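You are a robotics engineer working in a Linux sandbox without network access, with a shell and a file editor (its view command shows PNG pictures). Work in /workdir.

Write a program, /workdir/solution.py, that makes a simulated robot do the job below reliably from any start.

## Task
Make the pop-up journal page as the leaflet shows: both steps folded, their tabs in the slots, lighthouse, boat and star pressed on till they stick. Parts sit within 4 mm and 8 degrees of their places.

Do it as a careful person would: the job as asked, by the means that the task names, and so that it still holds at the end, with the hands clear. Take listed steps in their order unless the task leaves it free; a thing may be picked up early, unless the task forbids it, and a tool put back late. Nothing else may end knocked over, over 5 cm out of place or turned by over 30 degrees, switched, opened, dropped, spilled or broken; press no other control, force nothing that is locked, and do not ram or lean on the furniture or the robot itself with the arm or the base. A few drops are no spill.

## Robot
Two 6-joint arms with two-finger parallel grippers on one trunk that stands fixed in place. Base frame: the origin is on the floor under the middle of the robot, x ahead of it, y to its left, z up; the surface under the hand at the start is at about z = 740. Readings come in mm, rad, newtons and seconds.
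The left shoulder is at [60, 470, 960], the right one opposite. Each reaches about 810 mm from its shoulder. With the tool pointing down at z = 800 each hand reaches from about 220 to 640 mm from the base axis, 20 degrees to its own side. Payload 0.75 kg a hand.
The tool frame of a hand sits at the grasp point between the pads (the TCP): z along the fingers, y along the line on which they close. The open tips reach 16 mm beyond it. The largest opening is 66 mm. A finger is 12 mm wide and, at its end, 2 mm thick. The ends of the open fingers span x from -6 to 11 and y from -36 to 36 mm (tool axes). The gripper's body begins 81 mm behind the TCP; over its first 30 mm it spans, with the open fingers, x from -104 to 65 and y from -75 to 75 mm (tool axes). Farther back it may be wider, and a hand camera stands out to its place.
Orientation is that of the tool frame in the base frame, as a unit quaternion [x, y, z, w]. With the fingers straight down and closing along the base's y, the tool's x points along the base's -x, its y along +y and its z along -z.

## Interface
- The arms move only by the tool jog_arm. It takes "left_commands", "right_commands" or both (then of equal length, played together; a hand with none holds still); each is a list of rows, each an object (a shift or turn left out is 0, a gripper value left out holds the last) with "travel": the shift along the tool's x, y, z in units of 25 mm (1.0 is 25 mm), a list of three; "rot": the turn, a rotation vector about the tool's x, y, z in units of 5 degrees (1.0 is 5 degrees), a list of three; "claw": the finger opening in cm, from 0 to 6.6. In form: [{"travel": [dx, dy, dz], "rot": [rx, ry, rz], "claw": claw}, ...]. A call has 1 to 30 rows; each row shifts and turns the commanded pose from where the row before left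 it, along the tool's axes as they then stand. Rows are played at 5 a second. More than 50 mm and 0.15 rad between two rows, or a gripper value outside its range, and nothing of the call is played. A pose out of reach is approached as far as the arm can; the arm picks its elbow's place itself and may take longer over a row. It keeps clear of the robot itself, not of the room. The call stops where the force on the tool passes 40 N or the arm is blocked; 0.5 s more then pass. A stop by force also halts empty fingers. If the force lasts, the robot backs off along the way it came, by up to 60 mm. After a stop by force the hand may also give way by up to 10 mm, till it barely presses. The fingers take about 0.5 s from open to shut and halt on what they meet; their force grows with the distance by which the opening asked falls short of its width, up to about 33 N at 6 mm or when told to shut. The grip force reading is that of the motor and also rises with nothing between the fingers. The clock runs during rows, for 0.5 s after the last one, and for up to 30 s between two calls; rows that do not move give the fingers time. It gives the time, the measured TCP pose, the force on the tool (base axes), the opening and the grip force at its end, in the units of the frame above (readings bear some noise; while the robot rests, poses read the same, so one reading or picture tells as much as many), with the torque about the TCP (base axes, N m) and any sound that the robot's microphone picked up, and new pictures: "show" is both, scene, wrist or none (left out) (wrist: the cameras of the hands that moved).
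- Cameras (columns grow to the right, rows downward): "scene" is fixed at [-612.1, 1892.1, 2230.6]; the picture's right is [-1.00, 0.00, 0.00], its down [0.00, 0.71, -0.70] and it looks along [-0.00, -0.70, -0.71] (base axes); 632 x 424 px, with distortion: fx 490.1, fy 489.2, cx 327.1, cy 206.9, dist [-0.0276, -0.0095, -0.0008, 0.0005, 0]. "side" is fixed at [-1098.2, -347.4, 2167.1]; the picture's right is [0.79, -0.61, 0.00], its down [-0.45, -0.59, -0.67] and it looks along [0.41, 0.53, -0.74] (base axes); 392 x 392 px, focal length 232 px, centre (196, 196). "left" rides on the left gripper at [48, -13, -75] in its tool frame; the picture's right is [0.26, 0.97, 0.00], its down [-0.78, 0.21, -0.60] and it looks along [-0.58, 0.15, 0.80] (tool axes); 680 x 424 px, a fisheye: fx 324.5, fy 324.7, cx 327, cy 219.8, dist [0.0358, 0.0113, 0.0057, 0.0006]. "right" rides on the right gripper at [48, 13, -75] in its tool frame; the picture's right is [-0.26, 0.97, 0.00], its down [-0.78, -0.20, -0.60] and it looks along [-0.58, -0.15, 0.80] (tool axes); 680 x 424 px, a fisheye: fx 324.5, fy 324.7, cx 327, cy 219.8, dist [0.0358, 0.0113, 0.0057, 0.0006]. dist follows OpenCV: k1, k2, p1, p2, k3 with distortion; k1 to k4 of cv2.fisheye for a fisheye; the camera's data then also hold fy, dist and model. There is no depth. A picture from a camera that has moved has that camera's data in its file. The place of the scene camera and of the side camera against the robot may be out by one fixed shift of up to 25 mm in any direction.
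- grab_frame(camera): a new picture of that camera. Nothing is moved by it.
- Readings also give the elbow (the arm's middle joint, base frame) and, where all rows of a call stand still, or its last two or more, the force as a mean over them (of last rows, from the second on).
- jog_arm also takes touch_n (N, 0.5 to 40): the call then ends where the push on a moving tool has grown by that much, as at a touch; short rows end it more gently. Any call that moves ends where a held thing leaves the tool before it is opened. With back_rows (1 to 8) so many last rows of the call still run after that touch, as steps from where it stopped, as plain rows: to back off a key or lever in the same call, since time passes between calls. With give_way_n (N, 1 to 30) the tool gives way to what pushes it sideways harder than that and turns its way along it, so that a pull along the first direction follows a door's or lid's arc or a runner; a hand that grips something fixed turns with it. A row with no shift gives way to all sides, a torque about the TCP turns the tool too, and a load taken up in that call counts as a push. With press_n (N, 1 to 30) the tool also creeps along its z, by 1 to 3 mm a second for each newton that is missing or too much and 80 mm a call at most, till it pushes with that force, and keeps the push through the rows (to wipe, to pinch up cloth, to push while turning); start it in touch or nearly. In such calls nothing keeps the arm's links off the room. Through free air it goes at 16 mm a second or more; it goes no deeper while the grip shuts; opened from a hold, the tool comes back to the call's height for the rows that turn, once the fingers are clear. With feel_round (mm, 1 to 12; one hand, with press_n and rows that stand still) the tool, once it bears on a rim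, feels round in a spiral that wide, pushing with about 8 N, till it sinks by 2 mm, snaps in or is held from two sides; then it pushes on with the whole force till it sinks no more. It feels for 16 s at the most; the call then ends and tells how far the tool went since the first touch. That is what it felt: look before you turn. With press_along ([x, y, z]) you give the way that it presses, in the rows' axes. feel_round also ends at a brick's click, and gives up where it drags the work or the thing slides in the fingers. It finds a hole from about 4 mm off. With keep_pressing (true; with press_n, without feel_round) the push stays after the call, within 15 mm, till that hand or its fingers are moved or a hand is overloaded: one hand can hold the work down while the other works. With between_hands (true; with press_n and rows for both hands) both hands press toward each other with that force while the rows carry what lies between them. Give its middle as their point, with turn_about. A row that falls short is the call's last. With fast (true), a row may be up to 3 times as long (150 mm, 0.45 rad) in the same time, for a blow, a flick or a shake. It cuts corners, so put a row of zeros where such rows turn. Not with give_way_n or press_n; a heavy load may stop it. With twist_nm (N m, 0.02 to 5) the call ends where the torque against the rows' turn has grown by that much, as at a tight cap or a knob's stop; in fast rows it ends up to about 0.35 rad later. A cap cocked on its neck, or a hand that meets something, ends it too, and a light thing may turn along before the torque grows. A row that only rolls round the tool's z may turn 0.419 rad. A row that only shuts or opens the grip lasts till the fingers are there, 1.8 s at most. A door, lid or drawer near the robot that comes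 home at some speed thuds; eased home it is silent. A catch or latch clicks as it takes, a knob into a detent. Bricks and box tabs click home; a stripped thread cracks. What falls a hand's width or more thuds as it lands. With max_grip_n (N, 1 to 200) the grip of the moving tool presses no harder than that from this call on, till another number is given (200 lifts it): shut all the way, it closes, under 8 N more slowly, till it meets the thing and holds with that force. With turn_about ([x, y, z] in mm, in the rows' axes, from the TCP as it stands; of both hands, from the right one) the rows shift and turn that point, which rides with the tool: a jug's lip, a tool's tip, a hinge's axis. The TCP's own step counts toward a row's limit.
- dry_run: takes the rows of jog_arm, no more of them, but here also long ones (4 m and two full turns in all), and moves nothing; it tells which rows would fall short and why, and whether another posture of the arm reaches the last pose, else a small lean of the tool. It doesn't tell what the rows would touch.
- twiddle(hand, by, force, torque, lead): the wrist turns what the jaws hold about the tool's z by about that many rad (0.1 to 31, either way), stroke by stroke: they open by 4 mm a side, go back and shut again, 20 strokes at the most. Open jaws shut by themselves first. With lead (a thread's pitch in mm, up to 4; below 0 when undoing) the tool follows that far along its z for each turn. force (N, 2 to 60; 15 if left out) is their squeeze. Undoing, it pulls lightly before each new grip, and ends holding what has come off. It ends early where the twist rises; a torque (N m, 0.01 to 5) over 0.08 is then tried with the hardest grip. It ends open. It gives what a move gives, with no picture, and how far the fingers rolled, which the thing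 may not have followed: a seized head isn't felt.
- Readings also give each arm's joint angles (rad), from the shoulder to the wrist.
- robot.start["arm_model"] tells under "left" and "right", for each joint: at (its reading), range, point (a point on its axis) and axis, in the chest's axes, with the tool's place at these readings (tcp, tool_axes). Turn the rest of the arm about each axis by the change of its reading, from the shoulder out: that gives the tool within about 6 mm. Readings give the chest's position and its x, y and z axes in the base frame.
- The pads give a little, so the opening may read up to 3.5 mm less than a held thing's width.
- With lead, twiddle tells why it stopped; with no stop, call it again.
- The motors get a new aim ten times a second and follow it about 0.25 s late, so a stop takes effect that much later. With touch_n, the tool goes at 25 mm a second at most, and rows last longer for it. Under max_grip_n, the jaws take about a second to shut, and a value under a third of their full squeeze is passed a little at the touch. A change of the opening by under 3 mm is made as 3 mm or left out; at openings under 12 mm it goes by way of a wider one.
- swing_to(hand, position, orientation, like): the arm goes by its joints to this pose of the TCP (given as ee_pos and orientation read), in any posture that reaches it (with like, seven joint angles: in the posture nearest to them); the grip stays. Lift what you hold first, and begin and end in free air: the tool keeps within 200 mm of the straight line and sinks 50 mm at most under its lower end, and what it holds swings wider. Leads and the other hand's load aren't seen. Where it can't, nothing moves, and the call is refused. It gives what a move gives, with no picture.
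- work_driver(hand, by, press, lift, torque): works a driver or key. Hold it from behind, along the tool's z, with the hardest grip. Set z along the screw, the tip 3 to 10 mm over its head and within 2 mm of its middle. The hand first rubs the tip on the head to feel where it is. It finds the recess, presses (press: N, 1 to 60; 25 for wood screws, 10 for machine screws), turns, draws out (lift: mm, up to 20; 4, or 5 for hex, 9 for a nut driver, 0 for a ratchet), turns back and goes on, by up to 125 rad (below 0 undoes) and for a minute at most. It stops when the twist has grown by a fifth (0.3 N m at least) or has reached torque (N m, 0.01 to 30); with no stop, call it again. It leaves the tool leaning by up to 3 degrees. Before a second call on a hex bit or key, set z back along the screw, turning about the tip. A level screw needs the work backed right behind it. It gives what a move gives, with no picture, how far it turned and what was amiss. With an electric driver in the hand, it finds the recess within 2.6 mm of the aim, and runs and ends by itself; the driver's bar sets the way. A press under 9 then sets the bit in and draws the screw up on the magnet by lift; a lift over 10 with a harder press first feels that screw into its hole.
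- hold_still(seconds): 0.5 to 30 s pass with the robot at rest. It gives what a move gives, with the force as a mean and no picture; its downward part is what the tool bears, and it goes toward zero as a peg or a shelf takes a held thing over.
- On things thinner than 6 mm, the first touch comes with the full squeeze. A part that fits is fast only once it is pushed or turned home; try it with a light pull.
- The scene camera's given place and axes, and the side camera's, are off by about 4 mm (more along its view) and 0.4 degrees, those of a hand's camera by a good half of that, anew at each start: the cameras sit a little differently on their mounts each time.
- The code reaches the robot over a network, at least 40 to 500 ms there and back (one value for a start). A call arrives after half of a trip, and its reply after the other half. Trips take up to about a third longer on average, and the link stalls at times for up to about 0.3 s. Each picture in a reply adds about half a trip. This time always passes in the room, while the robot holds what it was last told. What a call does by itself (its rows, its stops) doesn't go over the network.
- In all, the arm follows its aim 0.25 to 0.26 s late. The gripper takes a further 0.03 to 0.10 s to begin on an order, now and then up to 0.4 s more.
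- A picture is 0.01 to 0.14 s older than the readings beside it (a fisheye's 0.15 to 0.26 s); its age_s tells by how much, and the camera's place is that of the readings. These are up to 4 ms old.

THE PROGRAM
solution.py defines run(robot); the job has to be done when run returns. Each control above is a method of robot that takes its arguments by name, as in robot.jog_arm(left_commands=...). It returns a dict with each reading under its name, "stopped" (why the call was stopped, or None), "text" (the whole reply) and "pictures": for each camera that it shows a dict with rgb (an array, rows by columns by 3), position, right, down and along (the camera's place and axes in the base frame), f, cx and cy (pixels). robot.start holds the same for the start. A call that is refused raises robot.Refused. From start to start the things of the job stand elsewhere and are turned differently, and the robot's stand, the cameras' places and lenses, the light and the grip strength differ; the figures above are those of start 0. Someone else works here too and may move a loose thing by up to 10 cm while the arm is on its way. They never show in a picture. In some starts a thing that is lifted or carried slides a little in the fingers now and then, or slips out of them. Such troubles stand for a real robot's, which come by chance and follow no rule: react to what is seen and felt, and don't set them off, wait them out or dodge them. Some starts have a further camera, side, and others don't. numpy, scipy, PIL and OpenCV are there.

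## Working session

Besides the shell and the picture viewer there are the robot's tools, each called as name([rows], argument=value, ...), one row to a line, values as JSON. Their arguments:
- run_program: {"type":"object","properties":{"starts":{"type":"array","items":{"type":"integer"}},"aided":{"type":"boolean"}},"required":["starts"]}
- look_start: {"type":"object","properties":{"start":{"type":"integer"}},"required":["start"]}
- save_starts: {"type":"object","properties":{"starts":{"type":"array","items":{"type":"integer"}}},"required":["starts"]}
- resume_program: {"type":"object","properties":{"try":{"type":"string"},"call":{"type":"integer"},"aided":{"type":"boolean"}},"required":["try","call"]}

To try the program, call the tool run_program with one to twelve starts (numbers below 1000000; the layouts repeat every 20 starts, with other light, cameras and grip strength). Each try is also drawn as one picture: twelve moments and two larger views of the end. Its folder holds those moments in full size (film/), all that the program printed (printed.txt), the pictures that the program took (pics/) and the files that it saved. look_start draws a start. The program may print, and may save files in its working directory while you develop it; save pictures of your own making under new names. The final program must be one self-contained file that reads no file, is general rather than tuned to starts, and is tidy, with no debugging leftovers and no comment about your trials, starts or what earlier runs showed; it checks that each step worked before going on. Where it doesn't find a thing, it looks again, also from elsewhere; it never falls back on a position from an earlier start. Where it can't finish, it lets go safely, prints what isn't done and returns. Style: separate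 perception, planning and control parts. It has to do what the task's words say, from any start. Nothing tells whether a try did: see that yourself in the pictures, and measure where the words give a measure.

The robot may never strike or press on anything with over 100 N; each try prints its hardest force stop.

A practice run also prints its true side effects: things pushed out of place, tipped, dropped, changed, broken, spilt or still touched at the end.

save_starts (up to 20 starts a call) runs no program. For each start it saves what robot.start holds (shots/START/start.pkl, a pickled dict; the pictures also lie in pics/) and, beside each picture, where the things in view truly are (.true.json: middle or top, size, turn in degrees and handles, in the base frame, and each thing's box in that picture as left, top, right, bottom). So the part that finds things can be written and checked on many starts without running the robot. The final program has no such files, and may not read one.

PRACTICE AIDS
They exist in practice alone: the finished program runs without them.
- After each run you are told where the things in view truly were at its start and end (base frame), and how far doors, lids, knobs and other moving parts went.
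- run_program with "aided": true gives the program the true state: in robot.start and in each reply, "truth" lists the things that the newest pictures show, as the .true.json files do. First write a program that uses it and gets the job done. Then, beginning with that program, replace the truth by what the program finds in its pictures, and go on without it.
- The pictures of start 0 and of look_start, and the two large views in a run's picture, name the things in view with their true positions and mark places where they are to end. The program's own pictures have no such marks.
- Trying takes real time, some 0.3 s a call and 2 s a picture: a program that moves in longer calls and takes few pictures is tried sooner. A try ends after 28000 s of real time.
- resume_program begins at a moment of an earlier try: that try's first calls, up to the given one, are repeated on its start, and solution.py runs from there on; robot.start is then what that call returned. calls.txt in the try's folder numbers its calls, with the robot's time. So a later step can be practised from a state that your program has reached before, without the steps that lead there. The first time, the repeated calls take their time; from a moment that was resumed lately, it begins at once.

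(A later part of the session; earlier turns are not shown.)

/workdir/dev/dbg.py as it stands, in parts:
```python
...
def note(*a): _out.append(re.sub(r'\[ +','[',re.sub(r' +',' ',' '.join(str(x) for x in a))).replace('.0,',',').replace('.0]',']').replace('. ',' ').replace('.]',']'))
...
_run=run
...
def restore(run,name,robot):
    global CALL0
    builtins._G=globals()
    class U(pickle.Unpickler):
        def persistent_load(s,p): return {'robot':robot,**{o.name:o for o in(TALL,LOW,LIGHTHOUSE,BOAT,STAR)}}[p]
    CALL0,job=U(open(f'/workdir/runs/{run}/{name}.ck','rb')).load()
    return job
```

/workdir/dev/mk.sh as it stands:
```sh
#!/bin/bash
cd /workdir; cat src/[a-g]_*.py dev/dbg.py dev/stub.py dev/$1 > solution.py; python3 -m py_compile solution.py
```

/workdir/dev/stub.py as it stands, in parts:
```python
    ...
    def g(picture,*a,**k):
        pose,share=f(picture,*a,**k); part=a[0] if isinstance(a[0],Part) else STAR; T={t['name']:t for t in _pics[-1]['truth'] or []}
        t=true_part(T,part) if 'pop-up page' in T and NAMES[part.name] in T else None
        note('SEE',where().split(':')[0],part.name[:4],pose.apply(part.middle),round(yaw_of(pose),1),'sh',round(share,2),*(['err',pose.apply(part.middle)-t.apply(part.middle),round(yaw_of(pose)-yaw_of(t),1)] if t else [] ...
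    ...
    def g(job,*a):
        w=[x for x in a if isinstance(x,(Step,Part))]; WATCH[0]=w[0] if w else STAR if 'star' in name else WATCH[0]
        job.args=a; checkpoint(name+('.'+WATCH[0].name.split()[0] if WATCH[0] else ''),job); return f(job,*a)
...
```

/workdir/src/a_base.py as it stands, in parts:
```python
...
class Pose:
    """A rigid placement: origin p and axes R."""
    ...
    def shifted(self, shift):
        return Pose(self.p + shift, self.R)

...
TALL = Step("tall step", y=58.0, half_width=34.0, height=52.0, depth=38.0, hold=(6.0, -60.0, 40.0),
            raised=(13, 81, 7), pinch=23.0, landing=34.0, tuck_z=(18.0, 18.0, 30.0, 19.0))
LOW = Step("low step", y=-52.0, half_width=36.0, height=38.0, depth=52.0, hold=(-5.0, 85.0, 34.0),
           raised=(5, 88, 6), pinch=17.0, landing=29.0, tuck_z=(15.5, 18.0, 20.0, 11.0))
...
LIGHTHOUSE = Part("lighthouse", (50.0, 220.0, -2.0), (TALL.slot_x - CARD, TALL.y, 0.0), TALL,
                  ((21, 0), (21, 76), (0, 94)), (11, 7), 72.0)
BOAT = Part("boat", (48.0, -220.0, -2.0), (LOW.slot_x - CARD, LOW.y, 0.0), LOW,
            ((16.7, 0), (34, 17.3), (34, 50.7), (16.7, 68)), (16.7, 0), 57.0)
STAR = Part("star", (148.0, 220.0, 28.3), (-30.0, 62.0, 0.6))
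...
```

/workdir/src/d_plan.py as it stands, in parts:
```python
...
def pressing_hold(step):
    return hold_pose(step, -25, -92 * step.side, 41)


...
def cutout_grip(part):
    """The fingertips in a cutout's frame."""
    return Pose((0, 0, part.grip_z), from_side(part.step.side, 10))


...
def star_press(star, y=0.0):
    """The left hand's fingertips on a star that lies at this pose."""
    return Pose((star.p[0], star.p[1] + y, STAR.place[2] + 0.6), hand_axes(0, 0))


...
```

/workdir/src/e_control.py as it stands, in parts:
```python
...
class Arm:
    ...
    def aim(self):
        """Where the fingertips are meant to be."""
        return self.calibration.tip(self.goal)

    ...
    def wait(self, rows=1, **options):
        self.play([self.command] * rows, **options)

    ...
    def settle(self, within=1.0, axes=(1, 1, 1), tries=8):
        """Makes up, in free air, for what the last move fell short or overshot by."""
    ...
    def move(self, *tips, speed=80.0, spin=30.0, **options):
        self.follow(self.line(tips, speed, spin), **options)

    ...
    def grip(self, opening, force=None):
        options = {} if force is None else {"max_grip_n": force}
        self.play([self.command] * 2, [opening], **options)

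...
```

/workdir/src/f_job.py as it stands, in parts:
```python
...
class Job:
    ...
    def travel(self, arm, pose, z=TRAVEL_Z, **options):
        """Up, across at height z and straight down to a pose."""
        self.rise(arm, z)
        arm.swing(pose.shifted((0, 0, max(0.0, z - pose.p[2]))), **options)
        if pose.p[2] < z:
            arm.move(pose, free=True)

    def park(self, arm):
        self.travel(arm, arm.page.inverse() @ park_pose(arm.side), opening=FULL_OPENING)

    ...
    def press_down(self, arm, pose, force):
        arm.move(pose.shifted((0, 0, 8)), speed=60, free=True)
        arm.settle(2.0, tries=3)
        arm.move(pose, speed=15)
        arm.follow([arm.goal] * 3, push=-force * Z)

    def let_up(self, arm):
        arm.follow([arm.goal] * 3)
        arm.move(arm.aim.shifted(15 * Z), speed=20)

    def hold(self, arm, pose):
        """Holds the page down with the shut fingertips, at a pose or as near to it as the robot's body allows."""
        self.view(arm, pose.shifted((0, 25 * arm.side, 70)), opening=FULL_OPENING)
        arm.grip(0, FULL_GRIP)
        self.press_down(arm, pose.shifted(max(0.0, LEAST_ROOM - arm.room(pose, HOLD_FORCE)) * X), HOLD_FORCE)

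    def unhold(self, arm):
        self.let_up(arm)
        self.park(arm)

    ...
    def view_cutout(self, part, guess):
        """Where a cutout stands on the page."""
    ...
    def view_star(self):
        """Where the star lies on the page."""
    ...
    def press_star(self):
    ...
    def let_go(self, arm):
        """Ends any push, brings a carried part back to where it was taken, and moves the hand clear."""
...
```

```bash
cd /workdir; cat src/c_model.py
```

```text
# ======================================================================================
# The arm's model, learnt from the pictures
# ======================================================================================

JOINTS = [0, 1, 3, 4, 5, 6]     # of the seven readings; the third is no joint


class Kinematics:
    """The arm as its readings have it, in the base frame."""

    def __init__(self, start, hand):
        model, chest = start["arm_model"][hand], Pose(start["chest position"], np.array(start["chest axes"]).T)
        self.rest = np.array(model["at"])[JOINTS]
        self.limits = np.array(model["range"])[JOINTS]
        self.points = chest.apply(np.array(model["point"])[JOINTS])
        self.axes = unit(np.array(model["axis"])[JOINTS]) @ chest.R.T
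        self.tool = chest @ Pose(model["tcp"], squared_up(np.array(model["tool_axes"]).T))

    def chain(self, q):
        """The tool's pose, and a point on and the direction of each joint's axis."""
        p, R = np.zeros(3), np.eye(3)
        points, axes = np.empty((6, 3)), np.empty((6, 3))
        for k in range(6):
            points[k], axes[k] = R @ self.points[k] + p, R @ self.axes[k]
            R = R @ turn((q[k] - self.rest[k]) * self.axes[k])
            p = points[k] - R @ self.points[k]
        return Pose(p, R) @ self.tool, points, axes

    def pose(self, q):
        return self.chain(q)[0]

    def jacobian(self, q):
        tool, points, axes = self.chain(q)
        return tool, np.vstack([np.cross(axes, tool.p - points).T, axes.T])

    def joints(self, pose, near):
        """The joint angles for a pose, or None where it is out of reach."""
        q, weights = near.copy(), vec(1, 1, 1, 200, 200, 200)
        for _ in range(60):
            tool, jacobian = self.jacobian(q)
            error, jacobian = pose.minus(tool) * weights, jacobian * weights[:, None]
            if np.abs(error).max() < 0.01:
                return q
            change = np.linalg.solve(jacobian.T @ jacobian + 2 * np.eye(6), jacobian.T @ error)
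            q += change * min(1.0, 0.3 / np.abs(change).max())
        return None

    def joints_read(self, q, pose):
        """Blends the rounded joint readings with the finer reading of the tool's pose."""
        weights = 1 / vec(0.1, 0.1, 0.1, 1e-3, 1e-3, 1e-3)
        tool, jacobian = self.jacobian(q)
        jacobian = jacobian * weights[:, None]
        return q + np.linalg.solve(jacobian.T @ jacobian + np.eye(6) / 8e-4 ** 2,
                                   jacobian.T @ (pose.minus(tool) * weights))

    def weight_torques(self, q):
        """Roughly what the links' weight puts on each joint (N m)."""
        tool, points, axes = self.chain(q)
        places = np.array([(points[1] + points[2]) / 2, (points[2] + points[3]) / 2, (points[3] + points[4]) / 2,
                           points[5], tool.apply((-10, 0, -125))])
        masses = vec(0.9, 0.35, 0.41, 0.2, 0.6)
        levers = np.array([masses[k:] @ (places[k:] - points[j]) for j, k in enumerate((0, 0, 1, 2, 3, 4))])
        return -9.81e-3 * (levers[:, 1] * axes[:, 0] - levers[:, 0] * axes[:, 1])


class Calibration:
    """Maps joint readings to the hand's true pose in the kit frame.

    A Kalman filter learns the page's place, each joint's offset, gain, sag and play, and the camera's seat.
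    """
    KIT, OFFSET, GAIN, SAG, PLAY, SEAT = (slice(6 * k, 6 * k + 6) for k in range(6))
    SPREAD = np.concatenate([
        vec(60, 60, 20, 0.005, 0.005, 0.15), vec(0.03, 0.025, 0.03, 0.06, 0.04, 0.06), np.full(6, 0.005),
        1e-3 * vec(0.1, 0.7, 1.5, 5, 5, 5), 1e-3 * vec(0.3, 0.3, 0.4, 1.5, 0.8, 1.2),
        vec(2.5, 1.5, 3.5, 0.004, 0.004, 0.004)])
    SCATTER = vec(0.2, 0.2, 0.2, 1.2e-3, 1.2e-3, 1.2e-3)    # of a sighting about the model

    def __init__(self, kinematics, kit, seat):
        self.kinematics, self.base, self.seat = kinematics, kit.inverse(), seat
        self.values = np.zeros(len(self.SPREAD))
        self.covariance = np.diag(self.SPREAD ** 2)

    def _base(self, values):
        return Pose(values[0:3], turn(values[3:6])) @ self.base

    def _joint_errors(self, values, q, weight, ways):
        return (values[self.OFFSET] + values[self.GAIN] * (q - self.kinematics.rest)
                + values[self.SAG] * weight + values[self.PLAY] * ways)

    def _tool(self, values, q, weight, ways):
        return self._base(values) @ self.kinematics.pose(q + self._joint_errors(values, q, weight, ways))

    def _camera(self, values, q, weight, ways):
        return self._tool(values, q, weight, ways) @ self.seat.nudged(values[self.SEAT])

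    def kit(self):
        """The kit's pose in the base frame."""
        return self._base(self.values).inverse()

    def tip(self, q, ways=0):
        return self._tool(self.values, q, self.kinematics.weight_torques(q), ways) @ TIP

    def camera(self, q, ways=0):
        return self._camera(self.values, q, self.kinematics.weight_torques(q), ways)

    def camera_spread(self, q):
        """How far off camera(q) may be, as a nudge."""
        weight = self.kinematics.weight_torques(q)
        camera = self._camera(self.values, q, weight, 0)
        slopes = np.array([self._camera(self.values + step, q, weight, 0).minus(camera)
                           for step in np.diag(self.SPREAD * 1e-3)]).T / (self.SPREAD * 1e-3)
        return np.sqrt(np.diag(slopes @ self.covariance @ slopes.T) + self.SCATTER ** 2)

    def joints(self, tip, near):
        """The joint readings at which the fingertips truly have this pose, or None."""
        errors = self._joint_errors(self.values, near, self.kinematics.weight_torques(near), 0)
        true = self.kinematics.joints(self.kit() @ tip @ TIP.inverse(), near + errors)
        if true is None:
            return None
        q = true - errors
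        return true - self._joint_errors(self.values, q, self.kinematics.weight_torques(q), 0)

    @classmethod
    def _root(cls, information):
        covariance = np.linalg.inv(information + np.diag(vec(1e-4, 1e-4, 1e-4, 1, 1, 1))) + np.diag(cls.SCATTER ** 2)
        return np.linalg.cholesky(np.linalg.inv(covariance)).T

    def _learn(self, predict, fit):
        mean, prior, root = self.values, np.linalg.cholesky(np.linalg.inv(self.covariance)).T, self._root(fit.information)
        self.values, information = solve(
            lambda values: np.concatenate([prior @ (values - mean), root @ predict(values).minus(fit.pose)]),
            mean, self.SPREAD * 1e-3)
        self.covariance = np.linalg.inv(information)

    def camera_seat(self):
        return self.seat.nudged(self.values[self.SEAT])

    def add_seat(self, fit):
        """Takes in where the fingers' outlines put the camera on the hand."""
        self._learn(lambda values: self.seat.nudged(values[self.SEAT]), fit)

    def add(self, q, ways, fit):
        """Takes in where the page's edges put the camera."""
        weight = self.kinematics.weight_torques(q)
        self._learn(lambda values: self._camera(values, q, weight, ways), fit)

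    def loosen(self, shift):
        """Allows for the page having slid by about this much."""
        self.covariance[self.KIT, self.KIT] += np.diag(shift * SLIDE) ** 2

    def move_kit(self, kit):
        """The page has been found at another pose, given in the kit frame so far."""
        place = Pose(self.values[0:3], turn(self.values[3:6]))
        self.base = place.inverse() @ kit.inverse() @ place @ self.base


class Servos:
    """How far each joint's command must lead it (rad) for its weight, its friction and a push."""
    STIFFNESS = vec(43, 265, 227, 78, 37, 10.4)             # N m per rad
    SAG = 1e-3 * vec(0, -2.55, -4.8, 0, 0, 0)               # per N m of weight
    FRICTION = 1e-3 * vec(4.4, 4.0, 8.7, 3.4, 2.7, 6.2)
    LOAD_FRICTION = 1e-3 * vec(0, 1.1, 0, 0, 0, 0)          # per N m of weight

    @classmethod
    def lead(cls, weight, ways, torques):
        return cls.SAG * weight + ways * (cls.FRICTION + cls.LOAD_FRICTION * np.abs(weight)) + torques / cls.STIFFNESS
```

```bash
cd /workdir; cat > dev/g2.py <<'E'
def body(robot):
    if robot.start['t']<1: return _run(robot)
    job=restore('060_start19','press_star.star',robot)
    job.press_star()
    L,R=job.arms[1],job.arms[-1]
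    job.hold(R,pressing_hold(TALL))
    WATCH[0]=STAR; star=Pose(STAR.place)
    for f in (3,8):
        job.press_down(L,star_press(star,0),f)
        L.move(L.aim.shifted(-12*X),speed=10,push=(-f,0,-f)); L.wait(2,show='wrist'); note('drag',f,L.force)
        job.let_up(L)
    L.grip(66); job.view_star()
    for part in (LIGHTHOUSE,BOAT):
        arm=job.arms[part.step.side]; WATCH[0]=part
        if part is BOAT:
            job.unhold(R); job.park(L); job.hold(L,pressing_hold(LOW))
        c=job.view_cutout(part,Pose(part.place)); g=c@cutout_grip(part)
        job.travel(arm,g.shifted(35*Z),z=125,opening=30); arm.move(g,speed=30,free=True); arm.settle()
        arm.grip(0,30); arm.wait(5)
        for d in (3,6,10):
            arm.move(g.shifted(-d*X),speed=5); arm.wait(2,show='wrist'); note('pull',d,arm.force)
        arm.move(g,speed=5); arm.grip(8); arm.move(g.shifted((0.5,0,-8)),speed=10); arm.grip(24); arm.move(g.shifted(45*Z),speed=30)
        job.view_cutout(part,Pose(part.place))
    for a in job.arms.values(): job.let_go(a)
E
dev/mk.sh g2.py
```

```text
(no output)
```

run_program(starts=[10,14,17,18,23,26,44,67], aided=true)

```text
start 10: the program ran to its end; ended at 896 s after 408 calls; force stops 0; side effects: none; picture: runs/061_start10/film.png
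truly, at the start (base frame, mm): gummed lighthouse cutout middle [302.0, 250.0, 796.0], turned -90.0 degrees; gummed boat cutout middle [300.0, -190.0, 783.0], turned -90.0 degrees; gummed paper star middle [400.0, 250.0, 779.0], turned -90.0 degrees; pop-up page low step back middle [341.0, -22.0, 750.0], turned to 0.1 degrees (shut 90.0, open 0.0); pop-up page middle [252.0, 30.0, 750.0], turned -90.0 degrees; pop-up page low step top middle [386.0, -22.0, 750.0], turned to 0.0 degrees (shut 90.0, open 0.0); pop-up project board middle [330.0, 30.0, 759.0], turned -90.0 degrees; pop-up page low step face middle [431.0, -22.0, 750.0], turned to 0.0 degrees (shut 90.0, open 0.0); pop-up page tall step back middle [348.0, 88.0, 750.0], turned to 0.1 degrees (shut 90.0, open 0.0); pop-up page tall step top middle [393.0, 88.0, 750.0], turned to 0.0 degrees (shut 90.0, open 0.0); pop-up page tall step face middle [438.0, 88.0, 750.0], turned to 0.0 degrees (shut 90.0, open 0.0); cotton cloth middle [498.0, 569.0, 759.0], its own corners [[570.0, 681.0, 755.0], [473.0, 645.0, 741.0], [364.0, 637.0, 741.0], [544.0, 463.0, 741.0]], 31% lying open; pop-up leaflet middle [610.0, 7.0, 873.0], turned -89.0 degrees
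truly, at the end (base frame, mm): gummed lighthouse cutout middle [322.0, 86.0, 799.0], turned -90.0 degrees; gummed boat cutout middle [310.0, -23.0, 785.0], turned -90.0 degrees; gummed paper star middle [262.0, 92.0, 752.0], turned -90.0 degrees; pop-up page tall step top middle [343.0, 88.0, 802.0], turned to 90.2 degrees (shut 90.0, open 0.0); pop-up page tall step face middle [325.0, 88.0, 776.0], turned to 90.7 degrees (shut 90.0, open 0.0); pop-up page low step top middle [338.0, -22.0, 788.0], turned to 91.7 degrees (shut 90.0, open 0.0); pop-up page tall step back middle [362.0, 88.0, 776.0], turned to 89.9 degrees (shut 90.0, open 0.0); pop-up page low step face middle [312.0, -22.0, 769.0], turned to 89.7 degrees (shut 90.0, open 0.0); pop-up page low step back middle [363.0, -22.0, 769.0], turned to 88.4 degrees (shut 90.0, open 0.0); cotton cloth middle [498.0, 569.0, 759.0], its own corners [[570.0, 681.0, 755.0], [473.0, 645.0, 741.0], [364.0, 637.0, 741.0], [544.0, 463.0, 741.0]], 31% lying open; pop-up page middle [293.0, 29.0, 750.0], turned -90.0 degrees; pop-up project board middle [332.0, 31.0, 759.0], turned -90.0 degrees
truly, parts that move: pop-up page low step back turns from 90 (shut) to 0 (open) degrees: 0.1 at the start, 0 to 88.5 on the way, 88.4 at the end; pop-up page low step top turns from 90 (shut) to 0 (open) degrees: 0 at the start, 0 to 110.4 on the way, 91.7 at the end; pop-up page low step face turns from 90 (shut) to 0 (open) degrees: 0 at the start, 0 to 98.2 on the way, 89.7 at the end; pop-up page tall step back turns from 90 (shut) to 0 (open) degrees: 0.1 at the start, 0 to 136.1 on the way, 89.9 at the end; pop-up page tall step top turns from 90 (shut) to 0 (open) degrees: 0 at the start, 0 to 112.4 on the way, 90.2 at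 the end; pop-up page tall step face turns from 90 (shut) to 0 (open) degrees: 0 at the start, 0 to 98.5 on the way, 90.7 at the end
The lighthouse sits 1.5 mm and 0.4 degrees off its place.
The boat sits 0.9 mm and 0.3 degrees off its place.
The star sits 0.4 mm and 0.3 degrees off its place.
The page is done.

start 14: the program ran to its end; ended at 728 s after 360 calls; force stops 0; side effects: none; picture: runs/061_start14/film.png
truly, at the start (base frame, mm): gummed lighthouse cutout middle [302.0, 250.0, 796.0], turned -90.0 degrees; gummed boat cutout middle [300.0, -190.0, 783.0], turned -90.0 degrees; gummed paper star middle [400.0, 250.0, 779.0], turned -90.0 degrees; pop-up page low step back middle [341.0, -22.0, 750.0], turned to 0.1 degrees (shut 90.0, open 0.0); pop-up page low step top middle [386.0, -22.0, 750.0], turned to 0.0 degrees (shut 90.0, open 0.0); pop-up project board middle [330.0, 30.0, 759.0], turned -90.0 degrees; pop-up page low step face middle [431.0, -22.0, 750.0], turned to 0.0 degrees (shut 90.0, open 0.0); pop-up page tall step back middle [348.0, 88.0, 750.0], turned to 0.1 degrees (shut 90.0, open 0.0); pop-up page tall step top middle [393.0, 88.0, 750.0], turned to 0.0 degrees (shut 90.0, open 0.0); pop-up page middle [252.0, 30.0, 750.0], turned -90.0 degrees; pop-up page tall step face middle [438.0, 88.0, 750.0], turned to 0.0 degrees (shut 90.0, open 0.0); pop-up leaflet middle [608.0, 21.0, 873.0], turned -91.0 degrees; cotton cloth middle [498.0, 569.0, 759.0], its own corners [[569.0, 681.0, 755.0], [473.0, 645.0, 741.0], [364.0, 637.0, 741.0], [544.0, 463.0, 741.0]], 31% lying open
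truly, at the end (base frame, mm): gummed lighthouse cutout middle [321.0, 91.0, 799.0], turned -90.0 degrees; gummed boat cutout middle [309.0, -18.0, 786.0], turned -90.0 degrees; gummed paper star middle [263.0, 98.0, 751.0], turned -90.0 degrees; pop-up page tall step top middle [342.0, 92.0, 802.0], turned to 88.9 degrees (shut 90.0, open 0.0); pop-up page tall step face middle [324.0, 92.0, 776.0], turned to 91.9 degrees (shut 90.0, open 0.0); pop-up page low step top middle [337.0, -18.0, 788.0], turned to 92.3 degrees (shut 90.0, open 0.0); pop-up page tall step back middle [361.0, 92.0, 776.0], turned to 91.2 degrees (shut 90.0, open 0.0); pop-up page low step face middle [311.0, -18.0, 769.0], turned to 89.1 degrees (shut 90.0, open 0.0); pop-up page low step back middle [362.0, -18.0, 769.0], turned to 87.8 degrees (shut 90.0, open 0.0); cotton cloth middle [498.0, 569.0, 759.0], its own corners [[569.0, 681.0, 755.0], [473.0, 645.0, 741.0], [364.0, 637.0, 741.0], [544.0, 463.0, 741.0]], 31% lying open; pop-up page middle [292.0, 34.0, 750.0], turned -90.0 degrees; pop-up project board middle [332.0, 30.0, 759.0], turned -90.0 degrees
truly, parts that move: pop-up page low step back turns from 90 (shut) to 0 (open) degrees: 0.1 at the start, 0 to 87.9 on the way, 87.8 at the end; pop-up page low step top turns from 90 (shut) to 0 (open) degrees: 0 at the start, 0 to 112.2 on the way, 92.3 at the end; pop-up page low step face turns from 90 (shut) to 0 (open) degrees: 0 at the start, 0 to 97.8 on the way, 89.1 at the end; pop-up page tall step back turns from 90 (shut) to 0 (open) degrees: 0.1 at the start, 0 to 134.1 on the way, 91.2 at the end; pop-up page tall step top turns from 90 (shut) to 0 (open) degrees: 0 at the start, 0 to 110.1 on the way, 88.9 at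 the end; pop-up page tall step face turns from 90 (shut) to 0 (open) degrees: 0 at the start, 0 to 96.3 on the way, 91.9 at the end
The lighthouse sits 1.1 mm and 1.9 degrees off its place.
The boat sits 1.5 mm and 1.0 degrees off its place.
The star sits 2.1 mm and 0.3 degrees off its place.
The page is done.

start 17: the program ran to its end; ended at 854 s after 449 calls; force stops 0; side effects: none; picture: runs/061_start17/film.png
truly, at the start (base frame, mm): gummed lighthouse cutout middle [302.0, 250.0, 796.0], turned -90.0 degrees; gummed boat cutout middle [300.0, -190.0, 783.0], turned -90.0 degrees; gummed paper star middle [400.0, 250.0, 779.0], turned -90.0 degrees; pop-up page low step back middle [341.0, -22.0, 750.0], turned to 0.1 degrees (shut 90.0, open 0.0); pop-up page low step top middle [386.0, -22.0, 750.0], turned to 0.0 degrees (shut 90.0, open 0.0); pop-up page low step face middle [431.0, -22.0, 750.0], turned to 0.0 degrees (shut 90.0, open 0.0); pop-up project board middle [330.0, 30.0, 759.0], turned -90.0 degrees; pop-up page middle [252.0, 30.0, 750.0], turned -90.0 degrees; pop-up page tall step back middle [348.0, 88.0, 750.0], turned to 0.1 degrees (shut 90.0, open 0.0); pop-up page tall step top middle [393.0, 88.0, 750.0], turned to 0.0 degrees (shut 90.0, open 0.0); pop-up page tall step face middle [438.0, 88.0, 750.0], turned to 0.0 degrees (shut 90.0, open 0.0); pop-up leaflet middle [608.0, 13.0, 873.0], turned -89.0 degrees
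truly, at the end (base frame, mm): gummed lighthouse cutout middle [329.0, 84.0, 799.0], turned -92.0 degrees; gummed boat cutout middle [315.0, -25.0, 785.0], turned -92.0 degrees; gummed paper star middle [270.0, 90.0, 752.0], turned -92.0 degrees; pop-up page tall step top middle [350.0, 84.0, 802.0], turned to 88.9 degrees (shut 90.0, open 0.0); pop-up page low step top middle [343.0, -25.0, 788.0], turned to 94.2 degrees (shut 90.0, open 0.0); pop-up page tall step face middle [332.0, 85.0, 776.0], turned to 91.7 degrees (shut 90.0, open 0.0); pop-up page low step face middle [316.0, -24.0, 770.0], turned to 87.1 degrees (shut 90.0, open 0.0); pop-up page tall step back middle [369.0, 84.0, 776.0], turned to 91.1 degrees (shut 90.0, open 0.0); pop-up page low step back middle [367.0, -26.0, 769.0], turned to 85.2 degrees (shut 90.0, open 0.0); cotton cloth middle [498.0, 569.0, 759.0], its own corners [[570.0, 681.0, 755.0], [473.0, 645.0, 741.0], [364.0, 637.0, 741.0], [544.0, 463.0, 741.0]], 31% lying open; pop-up page middle [298.0, 28.0, 750.0], turned -92.0 degrees; pop-up project board middle [332.0, 30.0, 759.0], turned -90.0 degrees
truly, parts that move: pop-up page low step back turns from 90 (shut) to 0 (open) degrees: 0.1 at the start, 0 to 92 on the way, 85.2 at the end; pop-up page low step top turns from 90 (shut) to 0 (open) degrees: 0 at the start, 0 to 110.8 on the way, 94.2 at the end; pop-up page low step face turns from 90 (shut) to 0 (open) degrees: 0 at the start, 0 to 99 on the way, 87.1 at the end; pop-up page tall step back turns from 90 (shut) to 0 (open) degrees: 0.1 at the start, -0 to 131.8 on the way, 91.1 at the end; pop-up page tall step top turns from 90 (shut) to 0 (open) degrees: 0 at the start, 0 to 110.3 on the way, 88.9 at the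 end; pop-up page tall step face turns from 90 (shut) to 0 (open) degrees: 0 at the start, 0 to 96.7 on the way, 91.7 at the end
The lighthouse sits 1.3 mm and 1.4 degrees off its place.
The boat sits 2.5 mm and 3.4 degrees off its place.
The star sits 1.1 mm and 0.2 degrees off its place.
The page is done.

start 18: the program ran to its end; ended at 670 s after 324 calls; force stops 0; side effects: none; picture: runs/061_start18/film.png
truly, at the start (base frame, mm): gummed lighthouse cutout middle [352.0, 200.0, 796.0], turned -90.0 degrees; gummed boat cutout middle [350.0, -240.0, 783.0], turned -90.0 degrees; gummed paper star middle [450.0, 200.0, 779.0], turned -90.0 degrees; pop-up page middle [302.0, -20.0, 750.0], turned -90.0 degrees; pop-up page low step back middle [391.0, -72.0, 750.0], turned to 0.1 degrees (shut 90.0, open 0.0); pop-up project board middle [380.0, -20.0, 759.0], turned -90.0 degrees; pop-up page tall step back middle [398.0, 38.0, 750.0], turned to 0.1 degrees (shut 90.0, open 0.0); pop-up page tall step top middle [443.0, 38.0, 750.0], turned to 0.0 degrees (shut 90.0, open 0.0); pop-up page low step top middle [436.0, -72.0, 750.0], turned to 0.0 degrees (shut 90.0, open 0.0); pop-up page tall step face middle [488.0, 38.0, 750.0], turned to 0.0 degrees (shut 90.0, open 0.0); cotton cloth middle [548.0, 519.0, 759.0], its own corners [[619.0, 631.0, 755.0], [523.0, 595.0, 741.0], [414.0, 587.0, 741.0], [594.0, 413.0, 741.0]], 31% lying open; pop-up page low step face middle [481.0, -72.0, 750.0], turned to 0.0 degrees (shut 90.0, open 0.0); pop-up leaflet middle [660.0, 3.0, 873.0], turned -88.0 degrees
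truly, at the end (base frame, mm): gummed lighthouse cutout middle [334.0, 35.0, 798.0], turned -92.0 degrees; gummed boat cutout middle [265.0, -71.0, 779.0], turned -92.0 degrees; gummed paper star middle [452.0, 201.0, 779.0], turned -90.0 degrees; pop-up page tall step top middle [355.0, 35.0, 802.0], turned to 89.9 degrees (shut 90.0, open 0.0); pop-up page low step top middle [344.0, -75.0, 790.0], turned to 84.3 degrees (shut 90.0, open 0.0); pop-up page low step face middle [299.0, -73.0, 795.0], turned to -1.9 degrees (shut 90.0, open 0.0); pop-up page low step back middle [370.0, -76.0, 769.0], turned to 90.7 degrees (shut 90.0, open 0.0); pop-up page tall step face middle [337.0, 36.0, 776.0], turned to 90.9 degrees (shut 90.0, open 0.0); pop-up page tall step back middle [375.0, 34.0, 776.0], turned to 90.2 degrees (shut 90.0, open 0.0); cotton cloth middle [548.0, 519.0, 759.0], its own corners [[619.0, 631.0, 755.0], [523.0, 595.0, 741.0], [414.0, 587.0, 741.0], [594.0, 413.0, 741.0]], 31% lying open; pop-up page middle [302.0, -21.0, 750.0], turned -92.0 degrees; pop-up project board middle [382.0, -19.0, 759.0], turned -90.0 degrees
truly, parts that move: pop-up page low step back turns from 90 (shut) to 0 (open) degrees: 0.1 at the start, 0 to 91.9 on the way, 90.7 at the end; pop-up page tall step back turns from 90 (shut) to 0 (open) degrees: 0.1 at the start, 0 to 135.7 on the way, 90.2 at the end; pop-up page tall step top turns from 90 (shut) to 0 (open) degrees: 0 at the start, 0 to 110.2 on the way, 89.9 at the end; pop-up page low step top turns from 90 (shut) to 0 (open) degrees: 0 at the start, 0 to 133.3 on the way, 84.3 at the end; pop-up page tall step face turns from 90 (shut) to 0 (open) degrees: 0 at the start, 0 to 95.8 on the way, 90.9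 at the end; pop-up page low step face turns from 90 (shut) to 0 (open) degrees: 0 at the start, -43.9 to 96.8 on the way, -1.9 at the end
The lighthouse sits 1.4 mm and 0.8 degrees off its place.
Stopped: the boat does not stand at its step.  Not done: the boat, the star.

start 23: the program ran to its end; ended at 881 s after 428 calls; force stops 0; side effects: none; picture: runs/061_start23/film.png
truly, at the start (base frame, mm): gummed lighthouse cutout middle [302.0, 250.0, 796.0], turned -90.0 degrees; gummed boat cutout middle [300.0, -190.0, 783.0], turned -90.0 degrees; gummed paper star middle [400.0, 250.0, 779.0], turned -90.0 degrees; pop-up page tall step top middle [393.0, 88.0, 750.0], turned to 0.0 degrees (shut 90.0, open 0.0); pop-up page tall step face middle [438.0, 88.0, 750.0], turned to 0.0 degrees (shut 90.0, open 0.0); pop-up page tall step back middle [348.0, 88.0, 750.0], turned to 0.1 degrees (shut 90.0, open 0.0); pop-up page low step back middle [341.0, -22.0, 750.0], turned to 0.1 degrees (shut 90.0, open 0.0); pop-up page middle [252.0, 30.0, 750.0], turned -90.0 degrees; pop-up page low step top middle [386.0, -22.0, 750.0], turned to 0.0 degrees (shut 90.0, open 0.0); pop-up project board middle [330.0, 30.0, 759.0], turned -90.0 degrees; pop-up page low step face middle [431.0, -22.0, 750.0], turned to 0.0 degrees (shut 90.0, open 0.0); pop-up leaflet middle [610.0, 41.0, 873.0], turned -88.0 degrees; cotton cloth middle [498.0, 569.0, 759.0], its own corners [[570.0, 681.0, 755.0], [473.0, 645.0, 741.0], [364.0, 637.0, 741.0], [544.0, 463.0, 741.0]], 31% lying open
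truly, at the end (base frame, mm): gummed lighthouse cutout middle [323.0, 86.0, 799.0], turned -92.0 degrees; gummed boat cutout middle [307.0, -22.0, 785.0], turned -92.0 degrees; gummed paper star middle [265.0, 93.0, 752.0], turned -93.0 degrees; pop-up page tall step top middle [344.0, 86.0, 802.0], turned to 89.2 degrees (shut 90.0, open 0.0); pop-up page low step top middle [335.0, -24.0, 788.0], turned to 92.1 degrees (shut 90.0, open 0.0); pop-up page tall step face middle [325.0, 86.0, 776.0], turned to 91.5 degrees (shut 90.0, open 0.0); pop-up page low step face middle [308.0, -23.0, 770.0], turned to 89.3 degrees (shut 90.0, open 0.0); pop-up page tall step back middle [363.0, 85.0, 776.0], turned to 90.9 degrees (shut 90.0, open 0.0); pop-up page low step back middle [360.0, -25.0, 769.0], turned to 87.7 degrees (shut 90.0, open 0.0); cotton cloth middle [498.0, 569.0, 759.0], its own corners [[570.0, 681.0, 755.0], [473.0, 645.0, 741.0], [364.0, 637.0, 741.0], [544.0, 463.0, 741.0]], 31% lying open; pop-up page middle [291.0, 30.0, 750.0], turned -92.0 degrees; pop-up project board middle [332.0, 30.0, 759.0], turned -90.0 degrees
truly, parts that move: pop-up page tall step top turns from 90 (shut) to 0 (open) degrees: 0 at the start, 0 to 110.8 on the way, 89.2 at the end; pop-up page tall step face turns from 90 (shut) to 0 (open) degrees: 0 at the start, 0 to 98.1 on the way, 91.5 at the end; pop-up page tall step back turns from 90 (shut) to 0 (open) degrees: 0.1 at the start, -0 to 133.5 on the way, 90.9 at the end; pop-up page low step back turns from 90 (shut) to 0 (open) degrees: 0.1 at the start, 0 to 87.9 on the way, 87.7 at the end; pop-up page low step top turns from 90 (shut) to 0 (open) degrees: 0 at the start, -0.2 to 111.3 on the way, 92.1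 at the end; pop-up page low step face turns from 90 (shut) to 0 (open) degrees: 0 at the start, -0.2 to 100.6 on the way, 89.3 at the end
The lighthouse sits 0.6 mm and 1.6 degrees off its place.
The boat sits 1.1 mm and 0.8 degrees off its place.
The star sits 2.0 mm and 0.7 degrees off its place.
The page is done.

start 26: the program ran to its end; ended at 738 s after 354 calls; force stops 0; side effects: none; picture: runs/061_start26/film.png
truly, at the start (base frame, mm): gummed lighthouse cutout middle [352.0, 200.0, 796.0], turned -90.0 degrees; gummed boat cutout middle [350.0, -240.0, 783.0], turned -90.0 degrees; gummed paper star middle [450.0, 200.0, 779.0], turned -90.0 degrees; pop-up page low step back middle [391.0, -72.0, 750.0], turned to 0.1 degrees (shut 90.0, open 0.0); pop-up page low step top middle [436.0, -72.0, 750.0], turned to 0.0 degrees (shut 90.0, open 0.0); pop-up page low step face middle [481.0, -72.0, 750.0], turned to 0.0 degrees (shut 90.0, open 0.0); pop-up project board middle [380.0, -20.0, 759.0], turned -90.0 degrees; pop-up page middle [302.0, -20.0, 750.0], turned -90.0 degrees; pop-up page tall step back middle [398.0, 38.0, 750.0], turned to 0.1 degrees (shut 90.0, open 0.0); pop-up page tall step top middle [443.0, 38.0, 750.0], turned to 0.0 degrees (shut 90.0, open 0.0); pop-up page tall step face middle [488.0, 38.0, 750.0], turned to 0.0 degrees (shut 90.0, open 0.0); pop-up leaflet middle [655.0, -20.0, 873.0], turned -90.0 degrees; cotton cloth middle [548.0, 519.0, 759.0], its own corners [[620.0, 631.0, 755.0], [523.0, 595.0, 741.0], [414.0, 587.0, 741.0], [594.0, 413.0, 741.0]], 31% lying open
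truly, at the end (base frame, mm): gummed lighthouse cutout middle [335.0, 42.0, 799.0], turned -90.0 degrees; gummed boat cutout middle [319.0, -69.0, 785.0], turned -90.0 degrees; gummed paper star middle [274.0, 48.0, 751.0], turned -90.0 degrees; pop-up page tall step top middle [356.0, 42.0, 802.0], turned to 91.8 degrees (shut 90.0, open 0.0); pop-up page tall step face middle [337.0, 43.0, 776.0], turned to 89.0 degrees (shut 90.0, open 0.0); pop-up page tall step back middle [375.0, 42.0, 776.0], turned to 88.3 degrees (shut 90.0, open 0.0); pop-up page low step top middle [347.0, -68.0, 788.0], turned to 89.7 degrees (shut 90.0, open 0.0); pop-up page low step face middle [321.0, -67.0, 769.0], turned to 91.6 degrees (shut 90.0, open 0.0); pop-up page low step back middle [373.0, -68.0, 769.0], turned to 90.3 degrees (shut 90.0, open 0.0); cotton cloth middle [548.0, 519.0, 759.0], its own corners [[620.0, 631.0, 755.0], [523.0, 595.0, 741.0], [414.0, 587.0, 741.0], [594.0, 413.0, 741.0]], 31% lying open; pop-up page middle [303.0, -15.0, 750.0], turned -90.0 degrees; pop-up project board middle [382.0, -19.0, 759.0], turned -90.0 degrees
truly, parts that move: pop-up page low step back turns from 90 (shut) to 0 (open) degrees: 0.1 at the start, 0 to 90.9 on the way, 90.3 at the end; pop-up page low step top turns from 90 (shut) to 0 (open) degrees: 0 at the start, 0 to 111 on the way, 89.7 at the end; pop-up page low step face turns from 90 (shut) to 0 (open) degrees: 0 at the start, 0 to 100 on the way, 91.6 at the end; pop-up page tall step back turns from 90 (shut) to 0 (open) degrees: 0.1 at the start, 0 to 132.7 on the way, 88.3 at the end; pop-up page tall step top turns from 90 (shut) to 0 (open) degrees: 0 at the start, 0 to 110.5 on the way, 91.8 at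 the end; pop-up page tall step face turns from 90 (shut) to 0 (open) degrees: 0 at the start, 0 to 94.4 on the way, 89 at the end
The lighthouse sits 1.6 mm and 1.3 degrees off its place.
The boat sits 1.2 mm and 1.5 degrees off its place.
The star sits 1.1 mm and 0.2 degrees off its place.
The page is done.

start 44: the program ran to its end; ended at 451 s after 216 calls; force stops 0; side effects: none; picture: runs/061_start44/film.png
truly, at the start (base frame, mm): gummed lighthouse cutout middle [302.0, 250.0, 796.0], turned -90.0 degrees; gummed boat cutout middle [300.0, -190.0, 783.0], turned -90.0 degrees; gummed paper star middle [400.0, 250.0, 779.0], turned -90.0 degrees; cotton cloth middle [498.0, 569.0, 759.0], its own corners [[570.0, 681.0, 755.0], [473.0, 645.0, 741.0], [364.0, 637.0, 741.0], [544.0, 463.0, 741.0]], 31% lying open; pop-up page low step back middle [341.0, -22.0, 750.0], turned to 0.1 degrees (shut 90.0, open 0.0); pop-up page middle [252.0, 30.0, 750.0], turned -90.0 degrees; pop-up page low step top middle [386.0, -22.0, 750.0], turned to 0.0 degrees (shut 90.0, open 0.0); pop-up page tall step face middle [438.0, 88.0, 750.0], turned to 0.0 degrees (shut 90.0, open 0.0); pop-up project board middle [330.0, 30.0, 759.0], turned -90.0 degrees; pop-up page tall step top middle [393.0, 88.0, 750.0], turned to 0.0 degrees (shut 90.0, open 0.0); pop-up page tall step back middle [348.0, 88.0, 750.0], turned to 0.1 degrees (shut 90.0, open 0.0); pop-up page low step face middle [431.0, -22.0, 750.0], turned to 0.0 degrees (shut 90.0, open 0.0); pop-up leaflet middle [613.0, 23.0, 873.0], turned -88.0 degrees
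truly, at the end (base frame, mm): gummed lighthouse cutout middle [307.0, 88.0, 783.0], turned -90.0 degrees; gummed boat cutout middle [301.0, -190.0, 783.0], turned -90.0 degrees; gummed paper star middle [401.0, 250.0, 779.0], turned -90.0 degrees; pop-up page tall step top middle [350.0, 88.0, 803.0], turned to 90.6 degrees (shut 90.0, open 0.0); pop-up page tall step face middle [329.0, 88.0, 778.0], turned to 88.3 degrees (shut 90.0, open 0.0); pop-up page low step top middle [344.0, -22.0, 788.0], turned to 94.1 degrees (shut 90.0, open 0.0); pop-up page tall step back middle [368.0, 88.0, 776.0], turned to 87.6 degrees (shut 90.0, open 0.0); pop-up page low step face middle [317.0, -22.0, 770.0], turned to 87.4 degrees (shut 90.0, open 0.0); pop-up page low step back middle [368.0, -22.0, 769.0], turned to 84.5 degrees (shut 90.0, open 0.0); cotton cloth middle [498.0, 569.0, 759.0], its own corners [[570.0, 681.0, 755.0], [473.0, 645.0, 741.0], [364.0, 637.0, 741.0], [544.0, 463.0, 741.0]], 31% lying open; pop-up page middle [297.0, 30.0, 750.0], turned -90.0 degrees; pop-up project board middle [331.0, 30.0, 759.0], turned -90.0 degrees
truly, parts that move: pop-up page low step back turns from 90 (shut) to 0 (open) degrees: 0.1 at the start, 0 to 86.6 on the way, 84.5 at the end; pop-up page low step top turns from 90 (shut) to 0 (open) degrees: 0 at the start, 0 to 111.6 on the way, 94.1 at the end; pop-up page tall step face turns from 90 (shut) to 0 (open) degrees: 0 at the start, 0 to 93.3 on the way, 88.3 at the end; pop-up page tall step top turns from 90 (shut) to 0 (open) degrees: 0 at the start, 0 to 112.8 on the way, 90.6 at the end; pop-up page tall step back turns from 90 (shut) to 0 (open) degrees: 0.1 at the start, 0 to 132.9 on the way, 87.6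 at the end; pop-up page low step face turns from 90 (shut) to 0 (open) degrees: 0 at the start, 0 to 95.3 on the way, 87.4 at the end
Stopped: the lighthouse does not stand at its step.  Not done: the lighthouse, the boat, the star.

start 67: the program ran to its end; ended at 441 s after 197 calls; force stops 0; side effects: none; picture: runs/061_start67/film.png
truly, at the start (base frame, mm): gummed lighthouse cutout middle [402.0, 250.0, 796.0], turned -90.0 degrees; gummed boat cutout middle [400.0, -190.0, 783.0], turned -90.0 degrees; gummed paper star middle [500.0, 250.0, 779.0], turned -90.0 degrees; pop-up page middle [352.0, 30.0, 750.0], turned -90.0 degrees; pop-up page low step back middle [441.0, -22.0, 750.0], turned to 0.1 degrees (shut 90.0, open 0.0); pop-up project board middle [430.0, 30.0, 759.0], turned -90.0 degrees; pop-up page low step top middle [486.0, -22.0, 750.0], turned to 0.0 degrees (shut 90.0, open 0.0); pop-up page tall step back middle [448.0, 88.0, 750.0], turned to 0.1 degrees (shut 90.0, open 0.0); pop-up page low step face middle [531.0, -22.0, 750.0], turned to 0.0 degrees (shut 90.0, open 0.0); pop-up page tall step top middle [493.0, 88.0, 750.0], turned to 0.0 degrees (shut 90.0, open 0.0); pop-up page tall step face middle [538.0, 88.0, 750.0], turned to 0.0 degrees (shut 90.0, open 0.0); pop-up leaflet middle [712.0, 10.0, 873.0], turned -89.0 degrees
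truly, at the end (base frame, mm): gummed lighthouse cutout middle [364.0, 88.0, 783.0], turned -90.0 degrees; gummed boat cutout middle [401.0, -190.0, 783.0], turned -90.0 degrees; gummed paper star middle [501.0, 250.0, 779.0], turned -90.0 degrees; pop-up page tall step top middle [408.0, 88.0, 802.0], turned to 93.0 degrees (shut 90.0, open 0.0); pop-up page low step top middle [400.0, -22.0, 788.0], turned to 95.6 degrees (shut 90.0, open 0.0); pop-up page tall step face middle [386.0, 88.0, 777.0], turned to 85.9 degrees (shut 90.0, open 0.0); pop-up page tall step back middle [425.0, 88.0, 776.0], turned to 85.7 degrees (shut 90.0, open 0.0); pop-up page low step face middle [372.0, -22.0, 770.0], turned to 83.8 degrees (shut 90.0, open 0.0); pop-up page low step back middle [424.0, -22.0, 769.0], turned to 83.8 degrees (shut 90.0, open 0.0); cotton cloth middle [598.0, 569.0, 759.0], its own corners [[670.0, 681.0, 755.0], [573.0, 645.0, 741.0], [464.0, 637.0, 741.0], [644.0, 463.0, 741.0]], 31% lying open; pop-up project board middle [431.0, 30.0, 759.0], turned -90.0 degrees; pop-up page middle [352.0, 30.0, 750.0], turned -90.0 degrees
truly, parts that move: pop-up page low step back turns from 90 (shut) to 0 (open) degrees: 0.1 at the start, 0 to 90 on the way, 83.8 at the end; pop-up page low step top turns from 90 (shut) to 0 (open) degrees: 0 at the start, 0 to 112.5 on the way, 95.6 at the end; pop-up page tall step back turns from 90 (shut) to 0 (open) degrees: 0.1 at the start, -0 to 134.8 on the way, 85.7 at the end; pop-up page low step face turns from 90 (shut) to 0 (open) degrees: 0 at the start, 0 to 100.5 on the way, 83.8 at the end; pop-up page tall step top turns from 90 (shut) to 0 (open) degrees: 0 at the start, 0 to 109.2 on the way, 93 at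 the end; pop-up page tall step face turns from 90 (shut) to 0 (open) degrees: 0 at the start, 0 to 95.5 on the way, 85.9 at the end
Stopped: the lighthouse does not stand at its step.  Not done: the lighthouse, the boat, the star.
```

resume_program(try="060_start19", call=321, aided=true)

```text
start 19: the program ran to its end; ended at 991 s after 121 calls; force stops 0; side effects: popup page is still touched; picture: runs/062_start19/film.png
truly, at the start (base frame, mm): gummed lighthouse cutout middle [402.0, 250.0, 796.0], turned -90.0 degrees; gummed boat cutout middle [400.0, -190.0, 783.0], turned -90.0 degrees; gummed paper star middle [500.0, 250.0, 779.0], turned -90.0 degrees; pop-up page tall step back middle [448.0, 88.0, 750.0], turned to 0.1 degrees (shut 90.0, open 0.0); pop-up page tall step top middle [493.0, 88.0, 750.0], turned to 0.0 degrees (shut 90.0, open 0.0); pop-up page middle [352.0, 30.0, 750.0], turned -90.0 degrees; pop-up page low step back middle [441.0, -22.0, 750.0], turned to 0.1 degrees (shut 90.0, open 0.0); pop-up page tall step face middle [538.0, 88.0, 750.0], turned to 0.0 degrees (shut 90.0, open 0.0); pop-up project board middle [430.0, 30.0, 759.0], turned -90.0 degrees; pop-up page low step top middle [486.0, -22.0, 750.0], turned to 0.0 degrees (shut 90.0, open 0.0); pop-up page low step face middle [531.0, -22.0, 750.0], turned to 0.0 degrees (shut 90.0, open 0.0); pop-up leaflet middle [712.0, 53.0, 873.0], turned -89.0 degrees; cotton cloth middle [598.0, 569.0, 759.0], its own corners [[669.0, 681.0, 755.0], [573.0, 645.0, 741.0], [464.0, 637.0, 741.0], [644.0, 463.0, 741.0]], 31% lying open
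truly, at the end (base frame, mm): gummed lighthouse cutout middle [339.0, 88.0, 753.0], turned -89.0 degrees; gummed boat cutout middle [341.0, -16.0, 752.0], turned -90.0 degrees; gummed paper star middle [332.0, 96.0, 751.0], turned -90.0 degrees; pop-up page tall step face middle [395.0, 92.0, 777.0], turned to 89.8 degrees (shut 90.0, open 0.0); pop-up page tall step top middle [414.0, 92.0, 802.0], turned to 90.1 degrees (shut 90.0, open 0.0); pop-up page middle [363.0, 33.0, 750.0], turned -89.0 degrees; pop-up page tall step back middle [433.0, 92.0, 776.0], turned to 89.0 degrees (shut 90.0, open 0.0); pop-up page low step face middle [382.0, -18.0, 769.0], turned to 90.9 degrees (shut 90.0, open 0.0); pop-up page low step top middle [408.0, -18.0, 788.0], turned to 89.9 degrees (shut 90.0, open 0.0); pop-up project board middle [433.0, 31.0, 759.0], turned -90.0 degrees; pop-up page low step back middle [434.0, -18.0, 769.0], turned to 90.2 degrees (shut 90.0, open 0.0); pop-up leaflet middle [712.0, 53.0, 873.0], turned -89.0 degrees
truly, parts that move: pop-up page tall step back turns from 90 (shut) to 0 (open) degrees: 0.1 at the start, 0 to 132.3 on the way, 89 at the end; pop-up page tall step top turns from 90 (shut) to 0 (open) degrees: 0 at the start, 0 to 110.2 on the way, 90.1 at the end; pop-up page low step back turns from 90 (shut) to 0 (open) degrees: 0.1 at the start, 0 to 90.4 on the way, 90.2 at the end; pop-up page tall step face turns from 90 (shut) to 0 (open) degrees: 0 at the start, 0 to 95 on the way, 89.8 at the end; pop-up page low step top turns from 90 (shut) to 0 (open) degrees: 0 at the start, 0 to 112.5 on the way, 89.9 at the end; pop-up page low step face turns from 90 (shut) to 0 (open) degrees: 0 at the start, 0 to 99.5 on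 the way, 90.9 at the end
The star sits 0.3 mm and 0.5 degrees off its place.
Trouble('the boat does not stand at its step')
```

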